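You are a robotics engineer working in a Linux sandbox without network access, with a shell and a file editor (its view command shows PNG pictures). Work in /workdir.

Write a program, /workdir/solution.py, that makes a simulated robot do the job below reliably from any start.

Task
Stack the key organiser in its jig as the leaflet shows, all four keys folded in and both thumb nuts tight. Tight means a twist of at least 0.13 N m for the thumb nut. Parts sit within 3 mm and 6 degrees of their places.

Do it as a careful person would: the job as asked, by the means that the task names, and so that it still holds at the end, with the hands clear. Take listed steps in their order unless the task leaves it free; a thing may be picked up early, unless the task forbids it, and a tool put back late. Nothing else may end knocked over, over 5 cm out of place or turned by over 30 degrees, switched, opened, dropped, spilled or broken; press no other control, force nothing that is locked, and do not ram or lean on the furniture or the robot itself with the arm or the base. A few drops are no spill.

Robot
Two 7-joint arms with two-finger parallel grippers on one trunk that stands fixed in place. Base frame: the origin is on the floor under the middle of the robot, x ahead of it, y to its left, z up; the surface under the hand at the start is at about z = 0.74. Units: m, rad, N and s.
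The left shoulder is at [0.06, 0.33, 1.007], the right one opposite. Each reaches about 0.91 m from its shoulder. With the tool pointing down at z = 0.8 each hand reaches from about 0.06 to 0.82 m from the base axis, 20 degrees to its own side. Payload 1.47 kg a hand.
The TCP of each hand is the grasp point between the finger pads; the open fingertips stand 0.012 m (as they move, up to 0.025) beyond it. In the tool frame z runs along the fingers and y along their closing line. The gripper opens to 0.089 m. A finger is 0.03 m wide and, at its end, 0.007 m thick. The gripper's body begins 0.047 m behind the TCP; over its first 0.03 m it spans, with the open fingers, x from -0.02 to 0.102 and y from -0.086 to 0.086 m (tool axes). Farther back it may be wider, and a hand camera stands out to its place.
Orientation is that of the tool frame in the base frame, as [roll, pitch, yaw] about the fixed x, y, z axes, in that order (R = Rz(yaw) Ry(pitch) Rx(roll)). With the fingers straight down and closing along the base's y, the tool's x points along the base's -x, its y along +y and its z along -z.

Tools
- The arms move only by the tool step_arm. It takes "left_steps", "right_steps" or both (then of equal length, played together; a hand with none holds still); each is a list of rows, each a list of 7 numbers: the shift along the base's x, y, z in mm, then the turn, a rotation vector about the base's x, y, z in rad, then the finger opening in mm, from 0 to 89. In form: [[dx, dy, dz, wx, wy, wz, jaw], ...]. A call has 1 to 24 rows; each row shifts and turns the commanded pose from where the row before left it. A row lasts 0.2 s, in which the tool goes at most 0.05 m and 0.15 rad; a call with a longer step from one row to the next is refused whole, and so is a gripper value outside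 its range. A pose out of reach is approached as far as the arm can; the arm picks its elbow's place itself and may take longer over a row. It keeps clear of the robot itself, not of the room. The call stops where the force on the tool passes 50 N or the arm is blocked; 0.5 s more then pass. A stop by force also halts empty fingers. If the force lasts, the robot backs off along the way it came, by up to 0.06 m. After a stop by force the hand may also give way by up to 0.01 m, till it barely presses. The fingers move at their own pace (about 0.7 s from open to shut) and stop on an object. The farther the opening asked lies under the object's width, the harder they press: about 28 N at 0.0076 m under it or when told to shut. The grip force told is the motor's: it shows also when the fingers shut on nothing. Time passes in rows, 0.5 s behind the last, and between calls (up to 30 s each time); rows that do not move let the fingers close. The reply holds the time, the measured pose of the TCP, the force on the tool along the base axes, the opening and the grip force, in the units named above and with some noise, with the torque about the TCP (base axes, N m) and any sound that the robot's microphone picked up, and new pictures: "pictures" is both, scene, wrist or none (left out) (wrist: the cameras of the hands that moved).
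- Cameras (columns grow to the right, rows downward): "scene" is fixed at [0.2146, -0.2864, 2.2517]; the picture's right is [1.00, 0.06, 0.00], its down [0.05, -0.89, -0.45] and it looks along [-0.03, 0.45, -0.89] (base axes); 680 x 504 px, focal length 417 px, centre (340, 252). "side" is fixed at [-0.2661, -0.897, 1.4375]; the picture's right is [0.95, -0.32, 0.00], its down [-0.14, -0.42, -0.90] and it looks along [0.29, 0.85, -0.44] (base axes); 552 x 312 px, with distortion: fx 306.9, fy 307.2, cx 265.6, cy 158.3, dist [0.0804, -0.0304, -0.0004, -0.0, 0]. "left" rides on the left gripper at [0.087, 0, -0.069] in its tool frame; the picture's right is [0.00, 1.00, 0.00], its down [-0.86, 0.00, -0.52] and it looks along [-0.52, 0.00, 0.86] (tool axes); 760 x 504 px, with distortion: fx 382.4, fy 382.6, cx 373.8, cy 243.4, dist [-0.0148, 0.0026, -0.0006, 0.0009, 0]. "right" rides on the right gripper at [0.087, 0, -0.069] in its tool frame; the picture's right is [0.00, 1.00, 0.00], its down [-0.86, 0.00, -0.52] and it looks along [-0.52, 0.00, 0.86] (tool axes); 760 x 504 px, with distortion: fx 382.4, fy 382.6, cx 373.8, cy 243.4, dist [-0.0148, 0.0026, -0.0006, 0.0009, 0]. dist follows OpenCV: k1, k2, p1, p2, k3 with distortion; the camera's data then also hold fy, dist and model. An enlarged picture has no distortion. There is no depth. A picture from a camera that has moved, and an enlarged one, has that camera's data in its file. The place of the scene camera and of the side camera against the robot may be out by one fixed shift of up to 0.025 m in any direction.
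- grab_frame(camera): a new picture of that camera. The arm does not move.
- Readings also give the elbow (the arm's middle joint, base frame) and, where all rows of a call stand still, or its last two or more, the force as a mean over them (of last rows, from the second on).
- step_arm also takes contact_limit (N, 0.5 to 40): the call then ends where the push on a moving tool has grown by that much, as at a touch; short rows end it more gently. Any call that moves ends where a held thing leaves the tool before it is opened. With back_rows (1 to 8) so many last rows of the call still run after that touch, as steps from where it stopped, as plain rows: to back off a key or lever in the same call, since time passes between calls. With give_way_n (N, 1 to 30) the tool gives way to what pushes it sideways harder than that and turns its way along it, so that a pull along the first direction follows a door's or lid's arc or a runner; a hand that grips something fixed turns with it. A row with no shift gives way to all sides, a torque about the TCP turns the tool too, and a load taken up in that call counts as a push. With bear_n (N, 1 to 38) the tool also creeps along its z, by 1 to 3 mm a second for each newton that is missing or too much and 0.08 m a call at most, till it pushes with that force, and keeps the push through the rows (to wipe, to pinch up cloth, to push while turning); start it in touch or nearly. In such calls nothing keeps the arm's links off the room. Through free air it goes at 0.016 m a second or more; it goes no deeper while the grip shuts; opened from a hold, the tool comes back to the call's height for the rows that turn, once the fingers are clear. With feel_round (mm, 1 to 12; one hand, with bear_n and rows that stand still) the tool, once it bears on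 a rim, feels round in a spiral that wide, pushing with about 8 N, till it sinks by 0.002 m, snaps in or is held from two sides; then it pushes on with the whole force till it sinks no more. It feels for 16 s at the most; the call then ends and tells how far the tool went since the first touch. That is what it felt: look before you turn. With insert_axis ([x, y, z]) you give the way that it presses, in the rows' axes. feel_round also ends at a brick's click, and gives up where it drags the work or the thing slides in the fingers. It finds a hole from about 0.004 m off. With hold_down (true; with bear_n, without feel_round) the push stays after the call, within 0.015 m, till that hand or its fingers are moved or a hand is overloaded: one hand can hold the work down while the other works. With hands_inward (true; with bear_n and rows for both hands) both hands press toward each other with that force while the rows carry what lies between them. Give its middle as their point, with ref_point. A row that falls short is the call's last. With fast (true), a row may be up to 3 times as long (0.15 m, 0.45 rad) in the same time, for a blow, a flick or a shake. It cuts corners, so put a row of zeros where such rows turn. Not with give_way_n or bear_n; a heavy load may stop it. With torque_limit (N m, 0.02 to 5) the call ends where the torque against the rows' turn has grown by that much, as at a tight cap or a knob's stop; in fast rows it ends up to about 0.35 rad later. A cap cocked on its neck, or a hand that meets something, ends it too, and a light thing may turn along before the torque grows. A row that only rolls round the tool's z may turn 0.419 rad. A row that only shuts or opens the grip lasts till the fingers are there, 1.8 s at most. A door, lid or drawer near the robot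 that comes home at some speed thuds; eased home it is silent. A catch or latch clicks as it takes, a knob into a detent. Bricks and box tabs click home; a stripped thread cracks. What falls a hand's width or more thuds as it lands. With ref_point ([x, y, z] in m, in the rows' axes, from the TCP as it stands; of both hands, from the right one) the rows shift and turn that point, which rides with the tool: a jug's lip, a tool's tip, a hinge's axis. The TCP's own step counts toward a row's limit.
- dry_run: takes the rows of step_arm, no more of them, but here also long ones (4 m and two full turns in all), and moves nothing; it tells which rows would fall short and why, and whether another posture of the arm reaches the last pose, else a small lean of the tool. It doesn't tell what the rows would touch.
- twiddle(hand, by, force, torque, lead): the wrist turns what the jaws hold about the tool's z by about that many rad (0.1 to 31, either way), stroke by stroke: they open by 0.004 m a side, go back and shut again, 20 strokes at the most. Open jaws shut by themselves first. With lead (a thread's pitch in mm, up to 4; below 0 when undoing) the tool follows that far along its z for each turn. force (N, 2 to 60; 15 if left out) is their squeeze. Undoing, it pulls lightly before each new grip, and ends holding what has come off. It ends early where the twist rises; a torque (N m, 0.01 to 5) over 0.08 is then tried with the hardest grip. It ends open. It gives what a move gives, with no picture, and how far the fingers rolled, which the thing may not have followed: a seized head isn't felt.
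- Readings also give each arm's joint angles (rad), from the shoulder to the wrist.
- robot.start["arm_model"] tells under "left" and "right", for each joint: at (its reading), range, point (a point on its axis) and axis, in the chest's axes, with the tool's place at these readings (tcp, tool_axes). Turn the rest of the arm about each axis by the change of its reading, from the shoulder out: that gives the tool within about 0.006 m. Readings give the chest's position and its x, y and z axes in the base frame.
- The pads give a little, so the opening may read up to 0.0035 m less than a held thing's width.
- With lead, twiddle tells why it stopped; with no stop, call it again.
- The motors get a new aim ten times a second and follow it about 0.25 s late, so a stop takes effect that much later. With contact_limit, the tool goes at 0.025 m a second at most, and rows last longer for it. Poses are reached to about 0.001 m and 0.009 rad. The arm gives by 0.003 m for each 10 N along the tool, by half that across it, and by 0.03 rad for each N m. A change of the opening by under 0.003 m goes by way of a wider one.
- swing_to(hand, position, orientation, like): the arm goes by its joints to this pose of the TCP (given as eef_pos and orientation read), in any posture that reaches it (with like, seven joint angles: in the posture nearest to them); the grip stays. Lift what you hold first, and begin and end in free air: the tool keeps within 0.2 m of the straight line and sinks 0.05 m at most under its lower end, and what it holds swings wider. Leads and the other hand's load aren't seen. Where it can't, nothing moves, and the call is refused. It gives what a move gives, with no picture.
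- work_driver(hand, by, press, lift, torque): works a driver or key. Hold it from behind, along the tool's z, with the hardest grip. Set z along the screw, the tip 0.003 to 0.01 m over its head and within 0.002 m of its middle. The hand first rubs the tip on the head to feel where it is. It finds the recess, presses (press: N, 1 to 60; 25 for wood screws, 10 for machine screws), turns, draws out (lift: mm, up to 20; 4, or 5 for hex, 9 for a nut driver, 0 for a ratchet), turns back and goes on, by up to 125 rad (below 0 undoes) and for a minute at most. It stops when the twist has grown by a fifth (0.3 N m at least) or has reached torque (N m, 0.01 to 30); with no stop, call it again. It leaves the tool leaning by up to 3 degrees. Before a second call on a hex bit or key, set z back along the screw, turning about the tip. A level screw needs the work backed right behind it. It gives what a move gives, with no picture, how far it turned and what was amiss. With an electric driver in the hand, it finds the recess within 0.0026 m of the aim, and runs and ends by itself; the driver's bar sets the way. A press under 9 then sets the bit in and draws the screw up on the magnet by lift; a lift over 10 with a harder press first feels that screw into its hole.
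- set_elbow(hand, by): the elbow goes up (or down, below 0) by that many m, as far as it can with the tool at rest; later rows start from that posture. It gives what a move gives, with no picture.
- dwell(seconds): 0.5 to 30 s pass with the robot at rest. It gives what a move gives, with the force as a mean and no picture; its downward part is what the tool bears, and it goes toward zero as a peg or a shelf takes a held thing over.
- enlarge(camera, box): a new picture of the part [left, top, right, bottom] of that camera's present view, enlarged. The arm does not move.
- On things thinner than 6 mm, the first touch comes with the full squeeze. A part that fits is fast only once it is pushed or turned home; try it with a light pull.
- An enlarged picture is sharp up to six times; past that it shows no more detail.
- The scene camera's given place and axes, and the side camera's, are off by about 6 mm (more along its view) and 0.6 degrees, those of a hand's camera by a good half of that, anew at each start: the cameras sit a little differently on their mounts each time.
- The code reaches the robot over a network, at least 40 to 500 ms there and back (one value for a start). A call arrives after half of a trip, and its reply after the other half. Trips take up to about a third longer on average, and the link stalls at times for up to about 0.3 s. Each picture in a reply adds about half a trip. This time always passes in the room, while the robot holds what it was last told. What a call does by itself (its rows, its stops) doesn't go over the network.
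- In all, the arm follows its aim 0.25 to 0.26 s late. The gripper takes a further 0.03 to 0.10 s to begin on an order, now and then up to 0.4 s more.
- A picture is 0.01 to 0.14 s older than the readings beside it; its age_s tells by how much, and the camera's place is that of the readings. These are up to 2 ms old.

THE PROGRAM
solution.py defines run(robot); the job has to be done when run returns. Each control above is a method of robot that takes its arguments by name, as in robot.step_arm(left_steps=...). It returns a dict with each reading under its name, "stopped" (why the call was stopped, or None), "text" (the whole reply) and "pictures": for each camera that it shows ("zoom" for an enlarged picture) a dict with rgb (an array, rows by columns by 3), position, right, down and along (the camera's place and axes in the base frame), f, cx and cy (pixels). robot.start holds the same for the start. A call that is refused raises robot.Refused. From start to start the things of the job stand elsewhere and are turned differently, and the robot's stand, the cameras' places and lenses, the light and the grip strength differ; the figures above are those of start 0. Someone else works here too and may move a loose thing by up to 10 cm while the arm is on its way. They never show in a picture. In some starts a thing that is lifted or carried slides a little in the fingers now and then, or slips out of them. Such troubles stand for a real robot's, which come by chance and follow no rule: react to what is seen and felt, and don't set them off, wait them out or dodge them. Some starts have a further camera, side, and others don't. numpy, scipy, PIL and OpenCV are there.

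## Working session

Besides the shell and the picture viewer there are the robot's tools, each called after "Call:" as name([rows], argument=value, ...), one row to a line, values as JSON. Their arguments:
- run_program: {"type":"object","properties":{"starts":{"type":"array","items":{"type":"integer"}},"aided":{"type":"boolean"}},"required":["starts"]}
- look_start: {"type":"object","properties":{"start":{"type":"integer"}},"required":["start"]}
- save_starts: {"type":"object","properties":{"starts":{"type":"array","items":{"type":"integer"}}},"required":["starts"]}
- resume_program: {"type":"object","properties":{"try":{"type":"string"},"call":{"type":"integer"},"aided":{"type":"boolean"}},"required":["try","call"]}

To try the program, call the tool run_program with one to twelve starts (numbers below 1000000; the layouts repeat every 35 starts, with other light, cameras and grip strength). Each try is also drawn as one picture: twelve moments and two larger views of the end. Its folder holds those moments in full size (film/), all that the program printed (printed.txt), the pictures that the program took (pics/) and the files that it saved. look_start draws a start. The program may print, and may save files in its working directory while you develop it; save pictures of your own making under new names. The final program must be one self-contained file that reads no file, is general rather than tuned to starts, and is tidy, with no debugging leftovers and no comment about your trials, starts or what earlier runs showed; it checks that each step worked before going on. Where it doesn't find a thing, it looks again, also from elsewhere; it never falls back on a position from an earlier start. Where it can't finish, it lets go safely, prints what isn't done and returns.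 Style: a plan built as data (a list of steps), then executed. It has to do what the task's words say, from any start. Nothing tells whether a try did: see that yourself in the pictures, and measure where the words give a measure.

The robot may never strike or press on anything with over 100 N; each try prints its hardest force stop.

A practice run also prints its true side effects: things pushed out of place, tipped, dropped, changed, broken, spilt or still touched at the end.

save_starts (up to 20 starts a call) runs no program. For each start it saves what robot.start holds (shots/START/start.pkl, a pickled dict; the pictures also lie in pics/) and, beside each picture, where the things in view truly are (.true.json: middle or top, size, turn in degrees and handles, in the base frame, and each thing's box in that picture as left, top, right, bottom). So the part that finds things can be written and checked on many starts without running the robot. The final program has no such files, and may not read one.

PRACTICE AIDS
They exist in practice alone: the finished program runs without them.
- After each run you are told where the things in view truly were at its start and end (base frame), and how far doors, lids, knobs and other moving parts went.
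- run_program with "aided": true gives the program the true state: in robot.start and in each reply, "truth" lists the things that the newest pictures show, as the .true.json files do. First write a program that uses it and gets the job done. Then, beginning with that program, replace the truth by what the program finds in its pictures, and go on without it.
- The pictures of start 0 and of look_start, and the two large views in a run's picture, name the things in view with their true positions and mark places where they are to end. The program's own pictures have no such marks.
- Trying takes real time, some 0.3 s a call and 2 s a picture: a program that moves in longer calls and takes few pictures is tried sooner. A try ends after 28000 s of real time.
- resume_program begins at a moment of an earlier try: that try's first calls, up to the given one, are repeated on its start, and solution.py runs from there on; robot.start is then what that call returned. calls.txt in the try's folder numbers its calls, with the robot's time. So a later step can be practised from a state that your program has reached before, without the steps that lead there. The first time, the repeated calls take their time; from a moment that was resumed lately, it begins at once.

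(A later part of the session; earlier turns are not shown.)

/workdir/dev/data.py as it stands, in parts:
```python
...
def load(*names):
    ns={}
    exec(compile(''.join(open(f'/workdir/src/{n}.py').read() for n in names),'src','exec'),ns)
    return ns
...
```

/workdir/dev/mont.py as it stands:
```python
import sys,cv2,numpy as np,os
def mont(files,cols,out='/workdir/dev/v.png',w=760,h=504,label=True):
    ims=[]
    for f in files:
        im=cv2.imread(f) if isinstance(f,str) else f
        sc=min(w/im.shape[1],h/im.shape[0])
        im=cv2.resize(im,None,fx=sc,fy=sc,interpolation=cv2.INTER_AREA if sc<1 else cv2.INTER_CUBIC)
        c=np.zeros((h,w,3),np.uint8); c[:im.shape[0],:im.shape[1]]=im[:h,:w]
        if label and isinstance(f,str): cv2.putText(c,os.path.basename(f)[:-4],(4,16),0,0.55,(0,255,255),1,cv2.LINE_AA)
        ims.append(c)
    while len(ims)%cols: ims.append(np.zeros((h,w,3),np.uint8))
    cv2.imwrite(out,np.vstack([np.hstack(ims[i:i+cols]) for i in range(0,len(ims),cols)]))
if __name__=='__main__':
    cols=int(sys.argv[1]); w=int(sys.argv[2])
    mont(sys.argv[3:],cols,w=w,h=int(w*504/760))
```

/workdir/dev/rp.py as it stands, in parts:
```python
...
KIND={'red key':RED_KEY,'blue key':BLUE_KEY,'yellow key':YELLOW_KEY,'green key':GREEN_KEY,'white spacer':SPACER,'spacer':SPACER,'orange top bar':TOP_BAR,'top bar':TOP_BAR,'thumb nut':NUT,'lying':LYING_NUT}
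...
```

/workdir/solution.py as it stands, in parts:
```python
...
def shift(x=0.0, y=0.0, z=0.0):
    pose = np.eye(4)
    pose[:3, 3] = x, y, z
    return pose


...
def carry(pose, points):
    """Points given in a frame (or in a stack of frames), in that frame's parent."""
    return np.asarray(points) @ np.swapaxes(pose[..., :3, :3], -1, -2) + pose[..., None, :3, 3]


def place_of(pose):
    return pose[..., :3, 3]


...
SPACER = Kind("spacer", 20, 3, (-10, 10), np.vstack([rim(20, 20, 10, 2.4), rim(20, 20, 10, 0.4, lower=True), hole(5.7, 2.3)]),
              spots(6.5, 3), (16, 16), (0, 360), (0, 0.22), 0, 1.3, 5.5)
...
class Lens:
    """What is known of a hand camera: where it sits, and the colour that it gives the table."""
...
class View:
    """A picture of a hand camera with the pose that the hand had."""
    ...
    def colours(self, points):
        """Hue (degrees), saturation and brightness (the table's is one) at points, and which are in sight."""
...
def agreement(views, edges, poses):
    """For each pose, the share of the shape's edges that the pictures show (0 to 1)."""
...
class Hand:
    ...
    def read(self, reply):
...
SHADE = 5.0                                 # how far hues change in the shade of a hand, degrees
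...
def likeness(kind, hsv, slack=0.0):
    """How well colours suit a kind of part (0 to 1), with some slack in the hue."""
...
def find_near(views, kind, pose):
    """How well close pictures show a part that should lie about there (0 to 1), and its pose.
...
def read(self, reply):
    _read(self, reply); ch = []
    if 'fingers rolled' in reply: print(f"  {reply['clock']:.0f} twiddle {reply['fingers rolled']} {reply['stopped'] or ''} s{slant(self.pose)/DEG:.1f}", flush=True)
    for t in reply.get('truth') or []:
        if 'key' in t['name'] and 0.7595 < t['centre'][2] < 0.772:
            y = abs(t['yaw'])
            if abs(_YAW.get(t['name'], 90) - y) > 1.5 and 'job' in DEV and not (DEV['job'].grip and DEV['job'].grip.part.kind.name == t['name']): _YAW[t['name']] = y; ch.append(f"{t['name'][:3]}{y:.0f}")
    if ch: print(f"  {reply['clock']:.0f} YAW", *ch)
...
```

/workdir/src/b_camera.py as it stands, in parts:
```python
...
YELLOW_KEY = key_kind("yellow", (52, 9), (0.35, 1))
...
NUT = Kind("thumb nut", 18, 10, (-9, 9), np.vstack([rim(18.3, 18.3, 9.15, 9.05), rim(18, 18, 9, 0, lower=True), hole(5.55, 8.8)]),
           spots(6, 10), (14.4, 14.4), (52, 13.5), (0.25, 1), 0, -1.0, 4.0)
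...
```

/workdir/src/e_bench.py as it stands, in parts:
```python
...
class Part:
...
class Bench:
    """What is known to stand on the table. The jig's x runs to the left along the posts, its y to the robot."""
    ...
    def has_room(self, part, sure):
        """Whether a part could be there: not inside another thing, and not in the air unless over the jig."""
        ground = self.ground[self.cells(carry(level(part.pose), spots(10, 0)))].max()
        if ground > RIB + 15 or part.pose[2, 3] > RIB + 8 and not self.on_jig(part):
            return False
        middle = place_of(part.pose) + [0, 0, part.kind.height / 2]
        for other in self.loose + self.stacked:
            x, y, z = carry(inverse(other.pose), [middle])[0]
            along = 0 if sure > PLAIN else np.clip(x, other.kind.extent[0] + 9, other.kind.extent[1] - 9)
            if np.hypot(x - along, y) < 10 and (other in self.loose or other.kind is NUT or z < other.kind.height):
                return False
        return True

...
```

```bash
cd /workdir; cat runs/036_start247/printed.txt | cut -c1-260 | head -150
```

```text
  21 unwind l twist 0.15 err 0.1
  44 unwind l twist 0.44 err 0.2
  65 find_parts [680. 115. 740.] h90 s0 | spa[609 -40 756] spa[ 605 -100  756] thu[557 195 740] blu[748 321 756] yel[611 338 756] top[663 -74 756] gre[702 327 756] red[657 333 756] thu[ 611 -213  740]
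  116 pick l red key c0.3 r0 direct slant0 held[-0.5  0.  -0.6] gap22.0 roll262 tw0.3
  TEST plan {9, 3, 7}
  TEST DROP red key at [754.2 196.8 744.1] slant 0
While trying to put the red key on the left post: test drop.
  141 unwind l twist 0.61 err 0.2
  149 unwind r twist 0.39 err 0.3
  154 unwind r twist 0.33 err 0.2
  154 find_parts [680. 115. 740.] h90 s0 | spa[609 -40 756] spa[ 605 -100  756] thu[557 195 740] top[663 -74 756] blu[749 320 756] yel[611 338 756] thu[ 611 -213  740] gre[703 326 756] red[754 197 740]
  TRUE key[757 182 742]y-79.0t0 nut[ 610 -213  745]y43.0t0 nut[557 195 745]y73.0t0
  194 approach c113.9 [753.9 197.1 740. ] h-79 s0
  plan_drag press [749.9 201.1 745. ] h79 s2 to [727.4 206.4 740. ] h-114 s0
  212 follow drag end None [728.4 210.7 744.1] h44 s3 F[1.3, -0.3, 4.5]
  220 unwind l twist 0.12 err 0.2
  238 find_parts [680. 115. 740.] h90 s0 | spa[ 605 -100  756] spa[609 -40 756] thu[557 195 740] yel[611 338 756] blu[749 320 756] top[663 -74 756] thu[ 611 -213  740] gre[703 326 756] red[728 205 740]
  TRUE key[722 191 742]y-114.0t0 nut[ 610 -213  745]y43.0t0 nut[557 195 745]y73.0t0
  238 drag l red key from [753.9 197.1 740. ] h-79 s0
  288 pick l red key c0.4 r0 direct slant0 held[-3.7  0.   0.8] gap21.9 roll256 tw0.1
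  292 see_held [-4.3  0.   2.4] h180 s1
  314 feel 23.7
  314 insert True [ 0.4 -0.6 -0.2] F[1.5, -1.8, 5.8]
  320 on_post [-0.  -0.8  0. ] h-0 s0
  swung red key -0.9 agree 0.65
  346 pick l blue key c0.3 r0 direct slant0 held[ 0.7  0.  -1.1] gap21.8 roll263 tw0.1
  353 see_held [ 0.1  0.  -1.2] h180 s0
  364 feel 14.0
  364 insert True [0.7 0.9 1.3] F[0.1, -0.1, 1.0]
  368 on_post [ 1.2 -0.   0. ] h-0 s0
  381 pick l spacer c0.5 r0 direct slant0 held[-0.1  0.  -0.6] gap19.9 roll131 tw0.2
  TEST DROP spacer at [733.2 160.5 745.9] slant 0
While trying to put a spacer on the left post: test drop.
  416 find_parts [680. 115. 740.] h90 s0 | spa[609 -40 756] thu[557 195 740] spa[732 161 740] yel[611 338 756] top[663 -74 756] gre[703 326 756] thu[ 611 -213  740]
  TRUE spa[732 161 741]y-94.0t0 nut[ 610 -213  745]y43.0t0 nut[557 195 745]y73.0t0
  swung red key -0.5 agree 0.66
  swung blue key 0.2 agree 0.79
While trying to put a spacer on the left post: the spacer is not where it was seen.
  490 find_parts [680. 115. 740.] h90 s0 | spa[609 -40 756] thu[557 195 740] top[663 -74 756] yel[611 338 756] gre[703 326 756] thu[ 611 -213  740] spa[732 160 740]
  TRUE spa[732 161 741]y-94.0t0 nut[ 610 -213  745]y43.0t0 nut[557 195 745]y73.0t0
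While trying to put a spacer on the left post: the spacer is not where it was seen.
  550 unwind l twist 0.55 err 0.1
  558 find_parts [680. 115. 740.] h90 s0 | spa[609 -40 756] thu[557 195 740] yel[611 338 756] top[663 -74 756] thu[ 611 -213  740] gre[703 326 756] spa[732 160 740]
  TRUE spa[732 161 741]y-94.0t0 nut[ 610 -213  745]y43.0t0 nut[557 195 745]y73.0t0
While trying to put a spacer on the left post: the spacer is not where it was seen.
  612 unwind l twist 0.28 err 0.1
  620 unwind l twist 0.55 err 0.2
  630 find_parts [680. 115. 740.] h90 s0 | spa[609 -40 756] thu[557 195 740] yel[611 338 756] top[663 -74 756] gre[703 326 756] thu[ 611 -213  740] spa[732 160 740]
  TRUE spa[732 161 741]y-94.0t0 nut[ 610 -213  745]y43.0t0 nut[557 195 745]y73.0t0
While trying to put a spacer on the left post: the spacer is not where it was seen.
  684 unwind l twist 0.53 err 0.2
  689 unwind l twist 0.27 err 0.2
  695 unwind l twist 0.79 err 0.2
  703 find_parts [680. 115. 740.] h90 s0 | thu[557 195 740] spa[609 -40 756] yel[611 338 756] top[663 -74 756] gre[703 326 756] thu[ 611 -213  740] spa[732 160 740]
  TRUE spa[732 161 741]y-94.0t0 nut[ 610 -213  745]y43.0t0 nut[557 195 745]y73.0t0
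While trying to put a spacer on the left post: the spacer is not where it was seen.
  756 unwind l twist 0.06 err 0.3
  774 find_parts [680. 115. 740.] h90 s0 | spa[609 -40 756] thu[557 195 740] yel[611 338 756] thu[ 611 -213  740] top[663 -74 756] gre[703 326 756] spa[680  84 784]
  TRUE spa[732 161 741]y-94.0t0 nut[ 610 -213  745]y43.0t0 nut[557 195 745]y73.0t0
While trying to put a spacer on the left post: the spacer is not where it was seen.
  835 find_parts [680. 115. 740.] h90 s0 | spa[609 -40 756] thu[557 195 740] yel[611 338 756] top[663 -74 756] gre[703 326 756] thu[ 611 -213  740] spa[677  87 784]
  TRUE spa[732 161 741]y-94.0t0 nut[ 610 -213  745]y43.0t0 nut[557 195 745]y73.0t0
While trying to put a spacer on the left post: the spacer is not where it was seen.
  889 unwind l twist 0.42 err 0.3
  897 find_parts [680. 115. 740.] h90 s0 | spa[609 -40 756] thu[557 195 740] yel[611 338 756] top[663 -74 756] gre[703 326 756] thu[ 611 -213  740] spa[732 161 740]
  TRUE spa[732 161 741]y-94.0t0 nut[ 610 -213  745]y43.0t0 nut[557 195 745]y73.0t0
While trying to put a spacer on the left post: the spacer is not where it was seen.
  959 unwind l twist 0.56 err 0.4
  967 find_parts [680. 115. 740.] h90 s0 | spa[609 -41 756] thu[557 195 740] top[663 -74 756] yel[611 338 756] thu[ 611 -213  740] gre[703 326 756] spa[732 160 740]
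  TRUE spa[732 161 741]y-94.0t0 nut[ 610 -213  745]y43.0t0 nut[557 195 745]y73.0t0
While trying to put a spacer on the left post: the spacer is not where it was seen.
  1022 unwind l twist 0.12 err 0.1
  1030 unwind l twist 0.41 err 0.4
  1038 find_parts [680. 115. 740.] h90 s0 | spa[609 -41 756] thu[557 195 740] yel[611 338 756] top[663 -74 756] gre[703 326 756] thu[ 611 -213  740] spa[732 160 740]
  TRUE spa[732 161 741]y-94.0t0 nut[ 610 -213  745]y43.0t0 nut[557 195 745]y73.0t0
While trying to put a spacer on the left post: the spacer is not where it was seen.
  1099 unwind l twist 0.51 err 0.2
  1109 find_parts [680. 115. 740.] h90 s0 | thu[557 195 740] spa[609 -41 756] top[663 -74 756] yel[611 338 756] gre[703 326 756] thu[ 611 -213  740] spa[732 160 740]
  TRUE spa[732 161 741]y-94.0t0 nut[ 610 -213  745]y43.0t0 nut[557 195 745]y73.0t0
While trying to put a spacer on the left post: the spacer is not where it was seen.
  1173 unwind l twist 0.68 err 0.3
  1182 find_parts [680. 115. 740.] h90 s0 | spa[609 -41 756] thu[557 195 740] yel[611 338 756] top[663 -74 756] thu[ 611 -213  740] gre[703 326 756] spa[482 158 756]
  TRUE spa[732 161 741]y-94.0t0 nut[ 610 -213  745]y43.0t0 nut[557 195 745]y73.0t0
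  1235 pick l spacer c0.5 r0 direct slant0 held[ 0.5  0.  -0.7] gap19.8 roll127 tw0.0
  1240 see_held [ 0.8  0.  -0.6] h-180 s0
  1244 insert True [-0.7  0.7  1.4] F[-0.2, -0.4, -0.2]
  1248 on_post [-0.8  0.4  0. ] h-0 s0
While trying to put a spacer on the right post: the spacer is not where it was seen.
  1267 unwind l twist 0.59 err 0.2
  1278 find_parts [680. 115. 740.] h90 s0 | thu[557 195 740] yel[611 338 756] top[663 -74 756] gre[703 326 756] thu[ 611 -213  740] spa[732 160 740]
  TRUE spa[732 161 741]y-94.0t0 nut[ 610 -213  745]y43.0t0 nut[557 195 745]y73.0t0
While trying to put a spacer on the right post: the spacer is not where it was seen.
  1332 unwind l twist 0.55 err 0.3
  1337 unwind l twist 0.27 err 0.2
  1344 unwind l twist 0.79 err 0.3
  1354 find_parts [680. 115. 740.] h90 s0 | thu[557 195 740] spa[680 161 765] yel[611 338 756] top[663 -74 756] gre[703 326 756] thu[ 611 -213  740]
  TRUE spa[732 161 741]y-94.0t0 nut[ 610 -213  745]y43.0t0 nut[557 195 745]y73.0t0
While trying to put a spacer on the right post: the spacer is not in the fingers.
  1411 unwind l twist 0.02 err 0.1
  1429 find_parts [680. 115. 740.] h90 s0 | thu[557 195 740] yel[611 338 756] top[663 -74 756] thu[ 611 -213  740] gre[703 326 756] spa[682 160 765]
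  TRUE spa[732 161 741]y-94.0t0 nut[ 610 -213  745]y43.0t0 nut[557 195 745]y73.0t0
  1478 pick l spacer c0.6 r0 direct slant0 held[-0.4  0.  -0.6] gap19.9 roll213 tw0.0
  1482 see_held [-0.8  0.   0.8] h-180 s0
  1487 insert True [-0.3 -0.1  0.3] F[-0.6, -0.2, 0.2]
  1491 on_post [-0.4 -0.4  0. ] h-0 s0
  swung red key -0.9 agree 0.65
  swung blue key 0.2 agree 0.76
  swung red key -0.8 agree 0.64
  swung blue key 0.2 agree 0.78
  1514 pick l yellow key c0.3 r0 direct slant0 held[ 0.5  0.  -1.7] gap21.8 roll262 tw0.2
  1519 see_held [-1.1  0.  -2.1] h180 s0
  1534 feel 14.9
  1534 insert True [ 3.2 -0.8 -0.9] F[0.2, 1.1, -0.1]
  1537 YAW yel92
  1538 on_post [-1.2 -0.4  0. ] h-2 s0
  1551 pick l green key c0.3 r0 direct slant0 held[ 0.   0.  -0.6] gap22.0 roll263 tw0.2
  1558 see_held [ 0.   0.  -0.6] h180 s0
  1563 insert True [ 0.1 -0.3 -0.1] F[0.6, 0.4, 0.2]
  1567 on_post [ 0.4 -0.4  0. ] h-0 s0
  swung yellow key -1.3 agree 0.65
  swung green key -0.4 agree 0.77
  1584 pick l top bar c0.8 r0 direct slant4 held[-0.2  0.  -5.2] gap22.1 roll120 tw0.1
  TEST DROP top bar at [732.5 192.6 760.8] slant 4
While trying to put the top bar on both posts: test drop.
  1617 find_parts [680. 115. 740.] h90 s0 | thu[557 195 740] top[734 191 740] thu[ 611 -213  740]
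  TRUE spa[732 161 742]y-94.0t1 bar[732 193 747]y-96.0t3 nut[ 610 -213  745]y43.0t0 nut[557 195 745]y73.0t0
  swung yellow key -1.3 agree 0.62
  swung green key -0.2 agree 0.76
  1661 pick l top bar c0.5 r0 direct slant6 held[0.6 0.  1.7] gap22.2 roll96 tw0.2
  1664 see_held [1.3 0.  2.3] h0 s8
  1691 feel 4.7
  1691 jog -0.6
  1691 insert True [-0.6 -0.6 -0.6] F[-0.2, 1.2, 5.9]
  1693 YAW red92
  1697 on_post [ 0.4 -0.8  0. ] h-0 s0
  1713 pick l thumb nut c0.2 r0 direct slant0 held[-0.1  0.   0.7] gap17.8 roll175 tw0.1
  1717 see_held [-0.3  0.   0.7] h-180 s0
  1721 insert True [-0.4 -0.2  4.4] F[0.7, -1.2, 0.1]
  1725 on_post [-0.4  0.4  4. ] h-0 s10
  FAKE screw [ 0.1 -0.   9.7] 0
  1746 approach c4.8 [ 610.  -213.2  740. ] h90 s0
  1753 pick r thumb nut c4.8 r2 direct slant12 held[-2.8  0.   4.6] gap18.1 roll102 tw0.0
  1761 see_held [-3.1  0.   4.7] h180 s13
  1765 insert True [ 0.1 -0.1  4.4] F[1.0, 0.1, -0.1]
  1769 on_post [ 0.4 -0.4  3. ] h-0 s10
  FAKE screw [ 0.  -0.   9.7] 0
  FAKE screw [ 0.  -0.   9.7] 0
  FAKE screw [ 0.1 -0.   9.7] 0
The key organiser is stacked and both nuts are tight.
```

```bash
cd /workdir && cat src/d_find.py
```

```text
# ---------------------------------------------------------------- finding things

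SHADE = 5.0                                 # how far hues change in the shade of a hand, degrees


def ramp(value, zero, one):
    return np.clip((value - zero) / (one - zero), 0, 1)


def woodiness(hsv, tolerance):
    hue, saturation, bright = np.moveaxis(hsv, -1, 0)
    return ramp(abs(hue - 34), tolerance + 3, tolerance) * ramp(saturation, 0.15, 0.25) * ramp(bright, 0.15, 0.25)


def likeness(kind, hsv, slack=0.0):
    """How well colours suit a kind of part (0 to 1), with some slack in the hue."""
    hue, saturation, bright = np.moveaxis(hsv, -1, 0)
    (middle, half), (low, high) = kind.hue, kind.saturation
    off = abs((hue - middle + 180) % 360 - 180) - slack
    return (ramp(off, half + 1.5, half - 1.5) * ramp(saturation, low - 0.08, low) * ramp(saturation, high + 0.2, high)
            * ramp(bright, 0.08, 0.16))


def level_grid(frame, xs, ys, z):
    """Points of a level grid in a frame; rows run along its x."""
    x, y = np.meshgrid(xs, ys, indexing="ij")
    return carry(frame, np.dstack([x, y, np.full(x.shape, z - frame[2, 3])]))


def box_filter(image, length, width, angle):
    """The mean of an image over a turned box round each pixel."""
    size = int(np.hypot(length, width) / 2) + 1
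    x, y = np.mgrid[-size:size + 1, -size:size + 1]
    along, across = x * np.cos(angle) + y * np.sin(angle), y * np.cos(angle) - x * np.sin(angle)
    kernel = ramp(abs(along), length / 2 + 0.5, length / 2 - 0.5) * ramp(abs(across), width / 2 + 0.5, width / 2 - 0.5)
    return cv2.filter2D(image.astype(np.float32), -1, kernel / kernel.sum(), borderType=cv2.BORDER_CONSTANT)


def spot_jig(view):
    """The jig's pose, if the picture shows its wooden frame round the dark bottom bar."""
    cell = 3.0
    grid = level_grid(np.eye(4), np.arange(100, 1000, cell), np.arange(-900, 900, cell), JIG_TOP)
    hsv, seen = view.colours(grid)
    wood = woodiness(hsv, 12) * seen
    dark = (1 - wood) * ramp(hsv[..., 1] * hsv[..., 2], 0.35, 0.2) * seen
    peaks = []
    for angle in np.arange(0, 180, 5) * DEG:
        inner, outer = (box_filter(wood, length / cell, width / cell, angle) for length, width in ((122, 32), (164, 48)))
        frame = (outer * 164 * 48 - inner * 122 * 32) / (164 * 48 - 122 * 32)
        score = np.minimum(frame, box_filter(dark, 106 / cell, 17 / cell, angle))
        at = np.unravel_index(score.argmax(), score.shape)
        peaks.append((score[at], angle, at))
    score, angle, at = max(peaks)
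    if score < 0.65:
        return None
    rough = shift(*grid[at][:2], TABLE) @ turn(z=angle)
    pose = best_of([view], JIG_EDGES[::3], spread_round(rough, 5, 1.0, np.arange(-4, 5) * DEG))
    pose = adjust([view], JIG_EDGES, lambda by: nudged(pose, by), [3, 3, 5, 0.01, 0.01, 0.03])
    corners = carry(pose, [[x, y, JIG_TOP - TABLE] for x in (-80, 0, 80) for y in (-25, 25)])
    if agreement([view], JIG_EDGES, pose) < 0.4 or not view.colours(corners)[1].all():
        return None
    angle = heading(pose)
    if np.cos(angle - np.arctan2(pose[1, 3], pose[0, 3]) - 90 * DEG) < 0:
        angle += np.pi
    return shift(pose[0, 3], pose[1, 3], TABLE) @ turn(z=angle)


def spot_leaflet(views, jig):
    """The pose of the leaflet that leans behind the jig: first the line of its foot, then its ends."""
    foot = LEAFLET_EDGES[:, 0, 2] < 0.1
    lines = np.array([jig @ shift(y=-y) @ turn(z=yaw * DEG) for y in np.arange(60, 220, 1.5) for yaw in np.arange(-12, 12, 0.5)])
    line = best_of(views, LEAFLET_EDGES[foot], lines)
    poses = np.array([line @ shift(x, y) for x in np.arange(-150, 150, 1.0) for y in (0, 3, 6)])
    return best_of(views, LEAFLET_EDGES[~foot], poses)


def calibrate(views, jig, jig_spread):
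    """Fits a hand camera's mount, and the jig's pose, to pictures of the jig. Returns the latter."""
    lens = views[0].lens
    starts = []
    for view in views:
        rough = best_of([view], JIG_EDGES[::3], spread_round(jig, 12, 1.0, np.array([-1.0, 0.0, 1.0]) * DEG))
        starts.append(adjust([view], JIG_EDGES, lambda by: nudged(rough, by), [3, 3, 4, 0.01, 0.01, 0.03], reaches=(5, 3)))

    def pose_for(by):
        lens.mount = nudged(MOUNT, by)
        return jig @ shift(by[6], by[7]) @ turn(z=by[8])

    spread = [4, 4, 4, 0.008, 0.008, 0.008, jig_spread, jig_spread, jig_spread / 200]
    return adjust(views, JIG_EDGES, pose_for, spread, starts)


def table_grey(view, jig):
    """The colour of the bare table round the jig in a picture."""
    pixels = view.project(level_grid(jig, np.arange(-150, 150, 4.0), np.arange(-60, 150, 4.0), TABLE))
    rgb = sample(view.rgb, pixels)[sample(view.clear, pixels) > 0.5]
    rgb = rgb[(rgb.min(axis=1) > 40) & (rgb.max(axis=1) < 1.4 * rgb.min(axis=1))]
    return np.median(rgb, axis=0)


def evidence(view, kind, pose):
    """How well one picture shows a part at a pose (0 to 1); None if it doesn't cover the place."""
    hsv, seen = view.colours(carry(pose, kind.face))
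    if seen.mean() < 0.4:
        return None
    return float(agreement([view], kind.edges, pose) * ramp(likeness(kind, hsv)[seen].mean(), 0.1, 0.6))


def colour_spots(view, kind, grid, room):
    """Poses at which a picture shows a patch of a part's colour and size, where there is room on a level grid."""
    step = grid[1, 0] - grid[0, 0]
    cell = np.linalg.norm(step)
    hsv, seen = view.colours(grid)
    like = likeness(kind, hsv) * seen
    if kind.name == SPACER.name:
        white = np.where(seen, hsv[..., 2] * (1 - hsv[..., 1]), 1)
        around = ndimage.percentile_filter(white[::2, ::2], 45, size=int(20 / cell))
        like = like * ramp(white / (cv2.resize(around, white.shape[::-1]) + 0.05), 1.1, 1.3)
    length, width = kind.patch
    angles = np.arange(0, 180, 180 if length == width else 5 if length > 50 else 15) * DEG
    inner = np.array(kind.patch) / cell
    outer = inner + 24 / cell
    share = inner.prod() / outer.prod()
    scores = np.array([(box_filter(like, *inner, angle) - box_filter(like, *outer, angle)) / (1 - share) for angle in angles])
    score, found = scores.max(axis=0) * room, []
    for _ in range(14):
        at = np.unravel_index(score.argmax(), score.shape)
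        if score[at] < 0.22:
            break
        angle = np.arctan2(step[1], step[0]) + angles[scores[:, at[0], at[1]].argmax()]
        found.append(shift(*grid[at][:2], RIB - kind.height) @ turn(z=angle))
        score[np.linalg.norm(grid - grid[at], axis=-1) < max(0.73 * length, 16)] = 0
    return found


def likeliest(views, kind, poses, sparse=1):
    """The pose that fits best. The outline of a part on edge fits any straight edge, so its colour counts too."""
    merit = agreement(views, kind.edges[::sparse], poses)
    if kind in ON_EDGE:
        merit *= 0.1 + np.mean([likeness(kind, view.colours(carry(poses, kind.face))[0], SHADE) for view in views], axis=(0, 2))
    return poses[merit.argmax()]


def fit_lying(views, kind, pose, rise=0.0, tilt=0.0):
    """Refines the pose of a part that lies about there, with its height and tilt free by so much."""
    spread = [3, 3, rise, tilt, tilt, 0.2 * bool(kind.symmetry)]
    return adjust(views, kind.edges, lambda by: nudged(pose, by), spread)


def fit_resting(views, kind, pose):
    """Fits a part's height too; unless it is high up, it lies on the table, a board or a rib."""
    free = fit_lying(views, kind, pose, rise=5)
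    if free[2, 3] > RIB + 3:
        return free
    supports = sorted((TABLE, BOARD, RIB), key=lambda z: abs(z - free[2, 3]))[:2]
    fits = [fit_lying(views, kind, guess) for guess in along_sight(views[-1], kind, free[None], supports)]
    return likeliest(views, kind, np.array(fits))


def along_sight(view, kind, poses, heights):
    """The poses slid along a camera's lines of sight to other heights."""
    ray = place_of(poses) + [0, 0, kind.height] - place_of(view.camera)
    slid = np.repeat(poses[None], len(heights), axis=0)
    slid[..., :3, 3] += ray * ((np.asarray(heights)[:, None] - poses[:, 2, 3]) / ray[:, 2])[..., None]
    return slid.reshape(-1, 4, 4)


def right_way_round(views, kind, pose):
    """A key's square head fits four ways: the blade tells which."""
    if kind.symmetry != 1:
        return pose
    sides = range(0, 360, 180 if kind in ON_EDGE else 90)
    ways = np.array([pose @ turn(z=(side + off) * DEG) for side in sides for off in range(-8, 9, 2)])
    if kind in ON_EDGE:
        return likeliest(views, kind, ways)
    return ways[np.argmax(agreement(views, blade(), ways) + agreement(views, kind.edges, ways))]


def certainty(views, kind, pose):
    """How surely the pictures show a part at a pose (0 to 1); None if none of them covers the place."""
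    shown = sorted((value for value in (evidence(view, kind, pose) for view in views) if value is not None), reverse=True)
    if not shown:
        return None
    alone = 0.6 * shown[0]                  # counts for a second picture where there is none, or one plain sight is enough
    return (shown[0] + max((shown + [alone])[1], alone * ramp(shown[0], 0.6, 0.8))) / 2


def sight(views, kind, grid, room=True):
    """Possible poses of parts of a kind, each with its certainty."""
    found = []
    yaws = DEG * np.array(range(0, 90, 10) if kind in KEYS else range(0, 180, 12) if kind is LYING_NUT
                          else range(-4, 5, 2) if kind.name == TOP_BAR.name else range(-15, 16, 5) if kind.symmetry else [0])
    for view in views:
        for guess in colour_spots(view, kind, grid, room):
            tops = view.project(np.array([place_of(pose) for _, pose in [(0, guess)] + found]) + [0, 0, kind.height])
            if any(sure > 0.72 and np.linalg.norm(top - tops[0]) < 8 for (sure, _), top in zip(found, tops[1:])):
                continue
            rough = likeliest([view], kind, spread_round(guess, 4 if kind.symmetry else 6, 1.0, yaws), 2)
            if agreement([view], kind.edges, rough) < 0.3:
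                continue
            poses = along_sight(view, kind, spread_round(rough, 1.5, 0.75), np.arange(TABLE, 773 if kind in ON_EDGE else 785, 4))
            pose = fit_resting(views, kind, right_way_round(views, kind, likeliest(views, kind, poses)))
            sure = certainty(views, kind, pose) or 0.0
            found.append((sure, pose))
            if 0.45 < sure < 0.78:
                leaning = fit_lying(views, kind, pose, rise=3, tilt=0.3)
                if slant(leaning) > 8 * DEG:
                    found.append(((certainty(views, kind, leaning) or 0.0) - 0.03, leaning))
    return found


def find_near(views, kind, pose):
    """How well close pictures show a part that should lie about there (0 to 1), and its pose.

    It is taken to rest as was thought, unless another height, or else a tilt, fits plainly better."""
    view, middle = views[-1], shift(z=kind.height / 2)
    yaws = np.array(range(0, 180, 9) if kind is LYING_NUT else range(-12, 13, 3) if kind.symmetry else [0]) * DEG
    rough = right_way_round([view], kind, likeliest([view], kind, spread_round(pose, 5, 1.0, yaws), 2))
    heights = along_sight(view, kind, spread_round(level(rough), 0.5, 0.5), pose[2, 3] + np.arange(-16, 17, 4))
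    fits = [fit_lying(views, kind, rough), fit_resting(views, kind, likeliest(views, kind, heights))]
    if agreement(views, kind.edges, np.array(fits)).max() < 0.68 and kind is not LYING_NUT:
        tilts = [turn(*tilt * np.array([np.cos(way), np.sin(way)])) for tilt in np.arange(10, 51, 10) * DEG
                 for way in np.arange(0, 360, 30) * DEG]
        tilted = np.vstack([spread_round(level(rough) @ middle @ tilt @ inverse(middle), 3, 1.5) for tilt in tilts])
        fits.append(fit_lying(views, kind, likeliest([view], kind, tilted, 2), rise=4, tilt=0.1))
    merit = agreement(views, kind.edges, np.array(fits)) - np.array([0, 0.09, 0.1])[:len(fits)]
    pose = fits[merit.argmax()]
    hsv, _ = view.colours(carry(pose, kind.face))
    like = likeness(kind, hsv, SHADE).mean()
    mistaken = like < 0.1 or kind in KEYS and max(likeness(key, hsv).mean() for key in KEYS) > like + 0.4
    return merit.max() * (not mistaken), pose


def grain(view, pose):
    """The direction of a board's grain round a pose; its ribs run that way."""
    steps = np.arange(-35, 35, 0.5)
    hsv, seen = view.colours(level_grid(shift(*place_of(pose)), steps, steps, BOARD))
    wood = ndimage.binary_erosion(seen & (woodiness(hsv, 14) > 0.5), iterations=5)
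    fine = ndimage.gaussian_laplace(np.log(hsv[..., 2] + 0.02), 1.5)
    along_x, along_y = np.gradient(fine)
    slope = (along_x + 1j * along_y)[wood]
    return np.angle(np.sum(slope ** 2 / (abs(slope) ** 2 + 1e-12))) / 2 + 90 * DEG


def find_held(view, kind, pose):
    """The pose of a held part, which may have slid along the pads and tipped between them; None if it isn't seen."""
    edges = HELD_NUT_EDGES if kind is NUT else kind.edges
    moves = np.array(list(itertools.product(range(-10, 11), range(-5, 6), range(-30, 31, 6))), float)
    poses = np.array([pose @ shift(x, 0, z) @ turn(y=pitch * DEG) for x, z, pitch in moves])
    merit = agreement([view], edges, poses) * (1 - 0.1 * np.tanh(np.linalg.norm(moves / [3, 3, 6], axis=1)))
    tops = place_of(inverse(view.pose) @ poses @ shift(z=kind.height))
    rough, spin = poses[np.argmax(merit * (tops[:, 2] < 0.5))], 0.03 * bool(kind.symmetry)
    fits = [adjust([view], edges, lambda by: nudged(pose, by), [0.7, 0.5, 0.3, 0, 0, spin]),
            adjust([view], edges, lambda by: nudged(rough, by), [1.5, 0.5, 1.5, 0, 0.02, spin])]
    stayed, slid = agreement([view], edges, np.array(fits))
    return fits[int(slid > stayed + 0.03)] if max(stayed, slid) > 0.25 else None


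def find_swung(view, kind, seat):
    """The pose of a key that lies on its seat, whichever way it has swung round the post."""
    poses = spread_round(seat, 0.8, 0.8, np.arange(-100, 100, 0.5) * DEG)
    pose = poses[np.argmax(agreement([view], blade(), poses) + agreement([view], kind.edges, poses))]
    return adjust([view], kind.edges, lambda by: nudged(pose, by), [0.5, 0.5, 0, 0, 0, 0.03])


def find_on_post(view, kind, seat):
    """The pose of a part on its post: at the seat unless it is plainly higher or cocked; None if it isn't there."""
    yaws = {0: [0], 1: range(-12, 13, 2), 2: [-1, 0, 1]}[kind.symmetry]
    play, lowest = (0.5, 2.0) if kind is NUT else (1.2, 4.0)
    tilts = [turn(y=pitch * DEG) for pitch in (0, -7, 7, -14, 14)] + [turn(x=roll * DEG) for roll in (-10, 10)]
    lifts = np.arange(lowest, POST_TOP + 1.5 - seat[2, 3])
    seated = spread_round(seat, play, play / 3, np.multiply(yaws, DEG))
    higher = np.vstack([spread_round(seat @ tilt, 0.8 * play, 0.8 * play, lifts=lifts) for tilt in tilts])
    poses = np.vstack([seated, higher])
    merit = agreement([view], kind.edges, poses) - 0.05 * (np.arange(len(poses)) >= len(seated))
    hsv, _ = view.colours(carry(poses[merit.argmax()], kind.face))
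    return poses[merit.argmax()] if merit.max() > 0.33 and likeness(kind, hsv, SHADE).mean() > 0.15 else None
```

```bash
cd /workdir && cp dev/solution_034.py solution.py && cat dev/rp.py | head -40 && cd dev && python3 - <<'E'
from rp import *
run='036_start247'
L=pickle.load(open(f'/workdir/runs/{run}/log.pkl','rb'))
A=[l for l in L if l['tag']=='approach' and l['kind']=='spacer' and 416<l['t']<700]
ims=[]
for l in A[:4]:
    rgb=cv2.imread(f'/workdir/runs/{run}/'+l['file'])[...,::-1]
    v=View(dict(l['pic'],rgb=rgb),l['pose'],l['gap'],Lens(l['mount'],l['grey']))
    m,p=find_near([v],SPACER,l['expect'])
    hsv,seen=v.colours(carry(p,SPACER.face))
    print(l['file'],round(l['t']),place_of(l['pose']),'merit',round(float(m),2),place_of(p),'agree',agreement([v],SPACER.edges,p),'like',likeness(SPACER,hsv,SHADE).mean(),np.round(hsv.mean(axis=0),2), seen.mean())
    ims.append(f'/workdir/runs/{run}/'+l['file'])
print(SPACER.hue,SPACER.saturation)
cv2.imwrite('/workdir/dev/v0.png',np.vstack([np.hstack([cv2.imread(f) for f in ims[:2]]),np.hstack([cv2.imread(f) for f in ims[2:4]])]))
E
```

```text
"replay helpers"
import pickle,glob,sys,time,os,numpy as np,cv2
sys.path.insert(0,'/workdir/dev')
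from mont import mont
np.set_printoptions(suppress=True,linewidth=220,precision=1)
exec(compile(''.join(open(f).read() for f in sorted(glob.glob('/workdir/src/*.py'))),'src','exec'),globals())
KIND={'red key':RED_KEY,'blue key':BLUE_KEY,'yellow key':YELLOW_KEY,'green key':GREEN_KEY,'white spacer':SPACER,'spacer':SPACER,'orange top bar':TOP_BAR,'top bar':TOP_BAR,'thumb nut':NUT,'lying':LYING_NUT}
ALL=[RED_KEY,BLUE_KEY,YELLOW_KEY,GREEN_KEY,SPACER,SPACER,TOP_BAR,NUT,NUT]
def views(run):
    d=f'/workdir/runs/{run}'; L=pickle.load(open(d+'/log.pkl','rb')); lens={}
    for l in L: lens[l['side']]=Lens(l['mount'],l['grey'])
    V=[]
    for l in L:
        v=View(dict(l['pic'],rgb=cv2.imread(d+'/'+l['file'])[...,::-1]),l['pose'],l['gap'],lens[l['side']]); v.l=l; v.gap=l['gap']; v.side=l['side']; v.tag=l['tag']; V.append(v)
    for side in lens:
        if lens[side].grey is None:
            W=[v for v in V if v.side==side and v.l['jig'] is not None]; J=L[-1]['jig']
            J=calibrate(W,J,0.3 if len(lens)>1 else 10); L[-1]['jig']=J; lens[side].grey=np.mean([table_grey(v,J) for v in W if v.pose[2,3]>900],axis=0)
    return V,L[-1]['jig']
def stations(V): return [v for v in V if v.tag=='look_from' and v.l['jig'] is not None and v.pose[2,3]>900][:4]
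def tpose(t):
    k=KIND[t['name']]; c=np.array(t['centre'])*1000
    P=shift(*c)@turn(z=t['yaw']*DEG)@shift(-15.7 if k.symmetry==1 else 0,0,-k.height/2)
    for z in (740,748,756,758.3,763.3,766.3,771.3):
        if abs(P[2,3]-z)<0.9: P[2,3]=z
    return P
def draw(v,edges,pose,im=None,col=(0,255,0),S=1):
    if im is None: im=cv2.resize(v.rgb.astype('u1')[...,::-1],None,fx=S,fy=S,interpolation=cv2.INTER_CUBIC)
    px,n,seen=v.trace(edges,pose)
    for p in px[seen]: cv2.circle(im,tuple(((p+.5)*S-.5).round().astype(int)),0,col,-1)
    return im
def hmap(H):
    im=cv2.applyColorMap(np.clip(np.sqrt(np.maximum(H-740,0))*16,0,255).astype('u1').T.copy(),cv2.COLORMAP_TURBO); return im
class FakeRobot:
    class Refused(Exception): pass
    start={s+k:v for s,y in(('left',.2),('right',-.2)) for k,v in {'_eef_pos':[.4,y,1.0],'_orientation':[3.14,0,0],'_finger_gap':.089,'_joint angles':[0]*7}.items()}
s37_approach.png 462 [732.1 160.6 794.3] merit 0.82 [732.2 160.4 740. ] agree 0.8191047964668583 like 0.64046335 [39.6  0.3  0.6] 1.0
s38_approach.png 466 [731.9 160.8 760.4] merit 0.0 [732.2 160.4 740. ] agree 0.8382216094411296 like 0.0015034713 [38.8  0.5  0.3] 1.0
s43_approach.png 530 [732.4 159.9 794.5] merit 0.77 [732.1 160.4 740. ] agree 0.7727373729858141 like 0.4197366 [38.5  0.3  0.5] 1.0
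s44_approach.png 534 [732.7 159.9 759.9] merit 0.0 [732.2 160.5 740. ] agree 0.8300335411470824 like 0.0 [38.4  0.5  0.4] 1.0
(0, 360) (0, 0.22)
```

View /workdir/dev/v0.png

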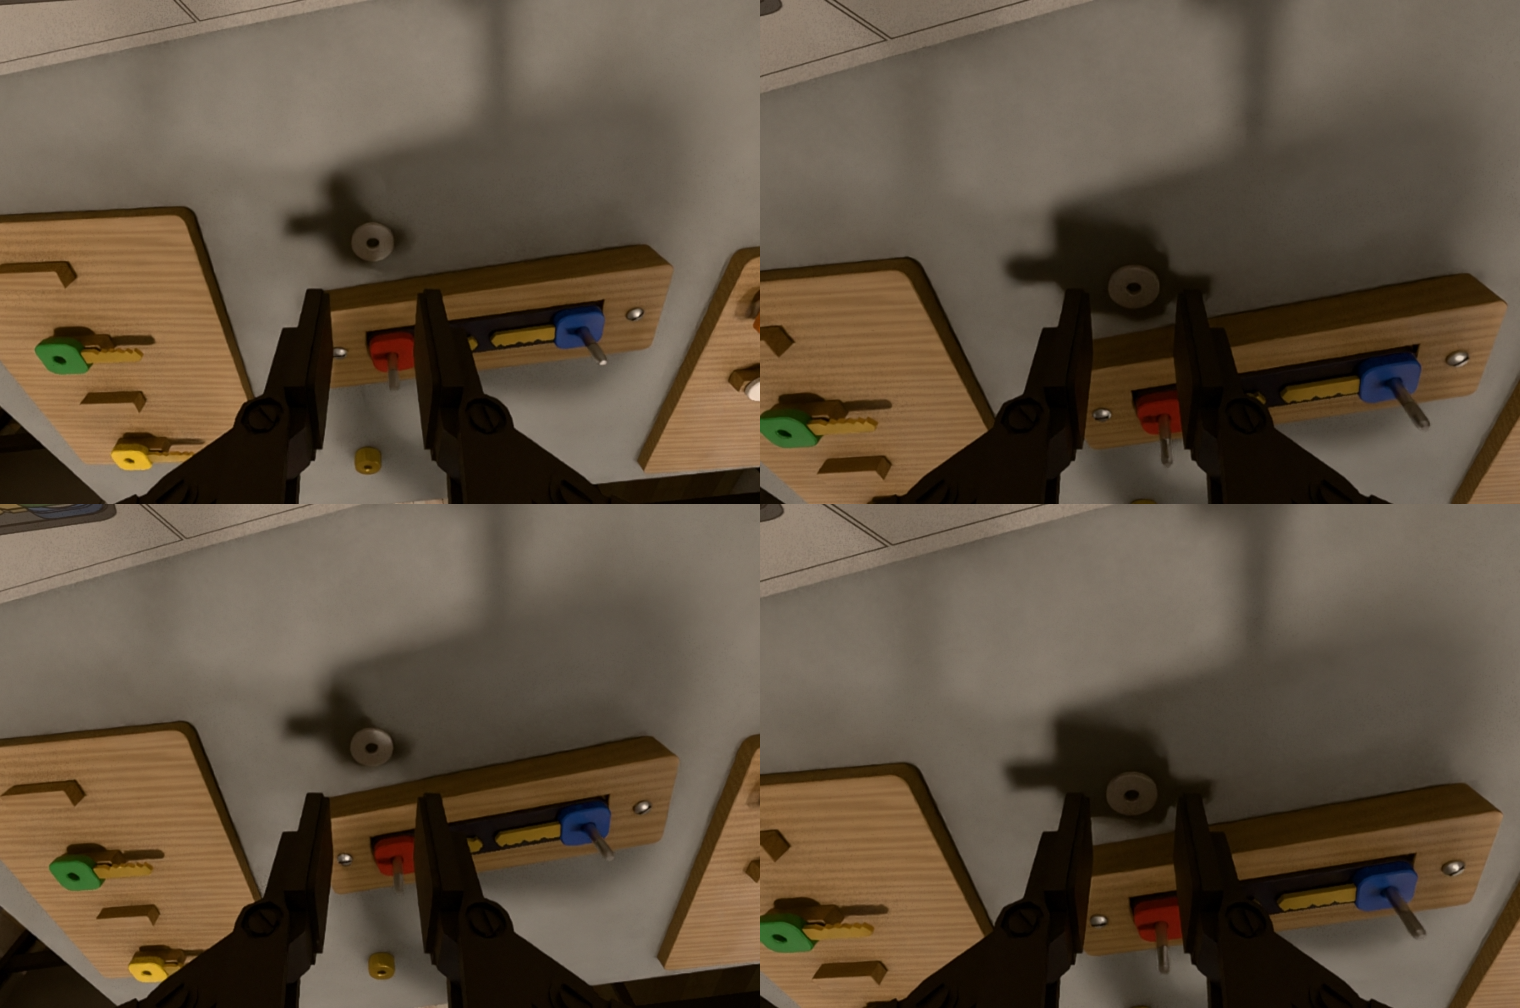

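```bash
cd /workdir && python3 - <<'E'
def sub(f,a,b):
    s=open(f).read(); assert s.count(a)==1,(f,a); open(f,'w').write(s.replace(a,b))
sub('src/d_find.py','''    hsv, _ = view.colours(carry(pose, kind.face))
    like = likeness(kind, hsv, SHADE).mean()
    mistaken''','''    colours = [view.colours(carry(pose, kind.face))[0] for view in views]     # the hand's shadow may falsify the last
    like, hsv = max(((likeness(kind, hsv, SHADE).mean(), hsv) for hsv in colours), key=lambda pair: pair[0])
    mistaken''')
sub('src/e_bench.py','''            if np.hypot(x - along, y) < 10 and (other in self.loose or other.kind is NUT or z < other.kind.height):
''','''            if np.hypot(x - along, y) < 10 and (other in self.loose or other.kind in (NUT, part.kind) or z < other.kind.height):
''')
E
grep -n "class Kind" -B2 -A16 src/b_camera.py | head -30
cd dev && python3 - <<'E'
from rp import *
run='036_start247'
L=pickle.load(open(f'/workdir/runs/{run}/log.pkl','rb'))
def V(l): return View(dict(l['pic'],rgb=cv2.imread(f'/workdir/runs/{run}/'+l['file'])[...,::-1]),l['pose'],l['gap'],Lens(l['mount'],l['grey']))
A=[l for l in L if l['tag']=='approach']
for a,b in zip(A,A[1:]):
    if b['t']-a['t']<9 and a['kind']==b['kind'] and (a['t']<600 or a['t']>1400):
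        k=KIND[a['kind']]; m,p=find_near([V(a),V(b)],k,a['expect']); print(round(b['t']),a['kind'],round(float(m),2),place_of(p))
b=Bench(L[-1]['jig']); b.stacked=[Part(SPACER,shift(680,160,763.3))]
print(b.has_room(Part(SPACER,shift(680,161,765)),0.6), b.has_room(Part(YELLOW_KEY,shift(680,161,766.3)),0.8), b.has_room(Part(SPACER,shift(680,70,763.3)),0.6))
E
cd .. && python3 dev/build.py && awk 'length>130{print FILENAME": "FNR": "length}' solution.py; python3 -m pyflakes solution.py 2>&1 | head; python3 - <<'E'
import re,ast
s=open('/workdir/solution.py').read(); t=ast.parse(s)
names={n.name for n in ast.walk(t) if isinstance(n,(ast.FunctionDef,ast.ClassDef))}|{x.id for n in t.body if isinstance(n,ast.Assign) for tg in n.targets for x in ast.walk(tg) if isinstance(x,ast.Name)}
print([n for n in names if len(re.findall(r'\b'+n+r'\b',s))<2]); print([w for w in ('truth','open(','pickle','TEST','imwrite') if w in s])
E
```

```text
39-
40-@dataclass(eq=False)
41:class Kind:
42-    """A kind of part. Its frame lies on its underside, in its hole (the bar's: between its holes)."""
43-    name: str
44-    width: float
45-    height: float
46-    extent: tuple                           # from where to where it reaches along its x
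47-    edges: np.ndarray
48-    face: np.ndarray                        # points on its coloured top
49-    patch: tuple                            # length and width of that top
50-    hue: tuple                              # middle and half range, degrees
51-    saturation: tuple
52-    symmetry: int                           # 1: has a way round; 2: two alike; 0: round
53-    depth: float                            # how far the fingertips go beneath its underside
54-    drop: float = 1.0                       # how far it may fall to its seat
55-
56-
57-def key_kind(colour, hue, saturation):
109 red key 0.66 [657.  332.2 756. ]
194 red key 0.7 [753.9 197.1 740. ]
282 red key 0.76 [727.8 205.2 740. ]
340 blue key 0.78 [748.4 320.6 756. ]
375 spacer 0.8 [ 604.8 -100.   756. ]
466 spacer 0.83 [732.2 160.4 740. ]
534 spacer 0.8 [732.1 160.5 740. ]
602 spacer 0.79 [732.3 160.4 740. ]
1472 spacer 0.72 [680.8 159.7 765. ]
1508 yellow key 0.72 [611.1 337.8 756. ]
1545 green key 0.71 [702.5 326.2 756. ]
1577 top bar 0.7 [663.  -73.9 756. ]
1655 top bar 0.67 [732.5 192.2 748. ]
1707 thumb nut 0.78 [557.4 195.  740. ]
1746 thumb nut 0.69 [ 610.  -213.2  740. ]
False True True
1597 lines
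python3.13: No module named pyflakes
[]
[]
```

```bash
cd /workdir && cp solution.py dev/solution_037.py && cp -r src dev/src_v8; tail -5 solution.py
```

```text
        if not carry_out(job, step):
            carry_out(job, Step("let go", lambda job: job.recover() or job.withdraw()))
            print("Not done: " + "; ".join(left.text for left in PLAN[number:-1]) + ".")
            return
    print("The key organiser is stacked and both nuts are tight.")
```

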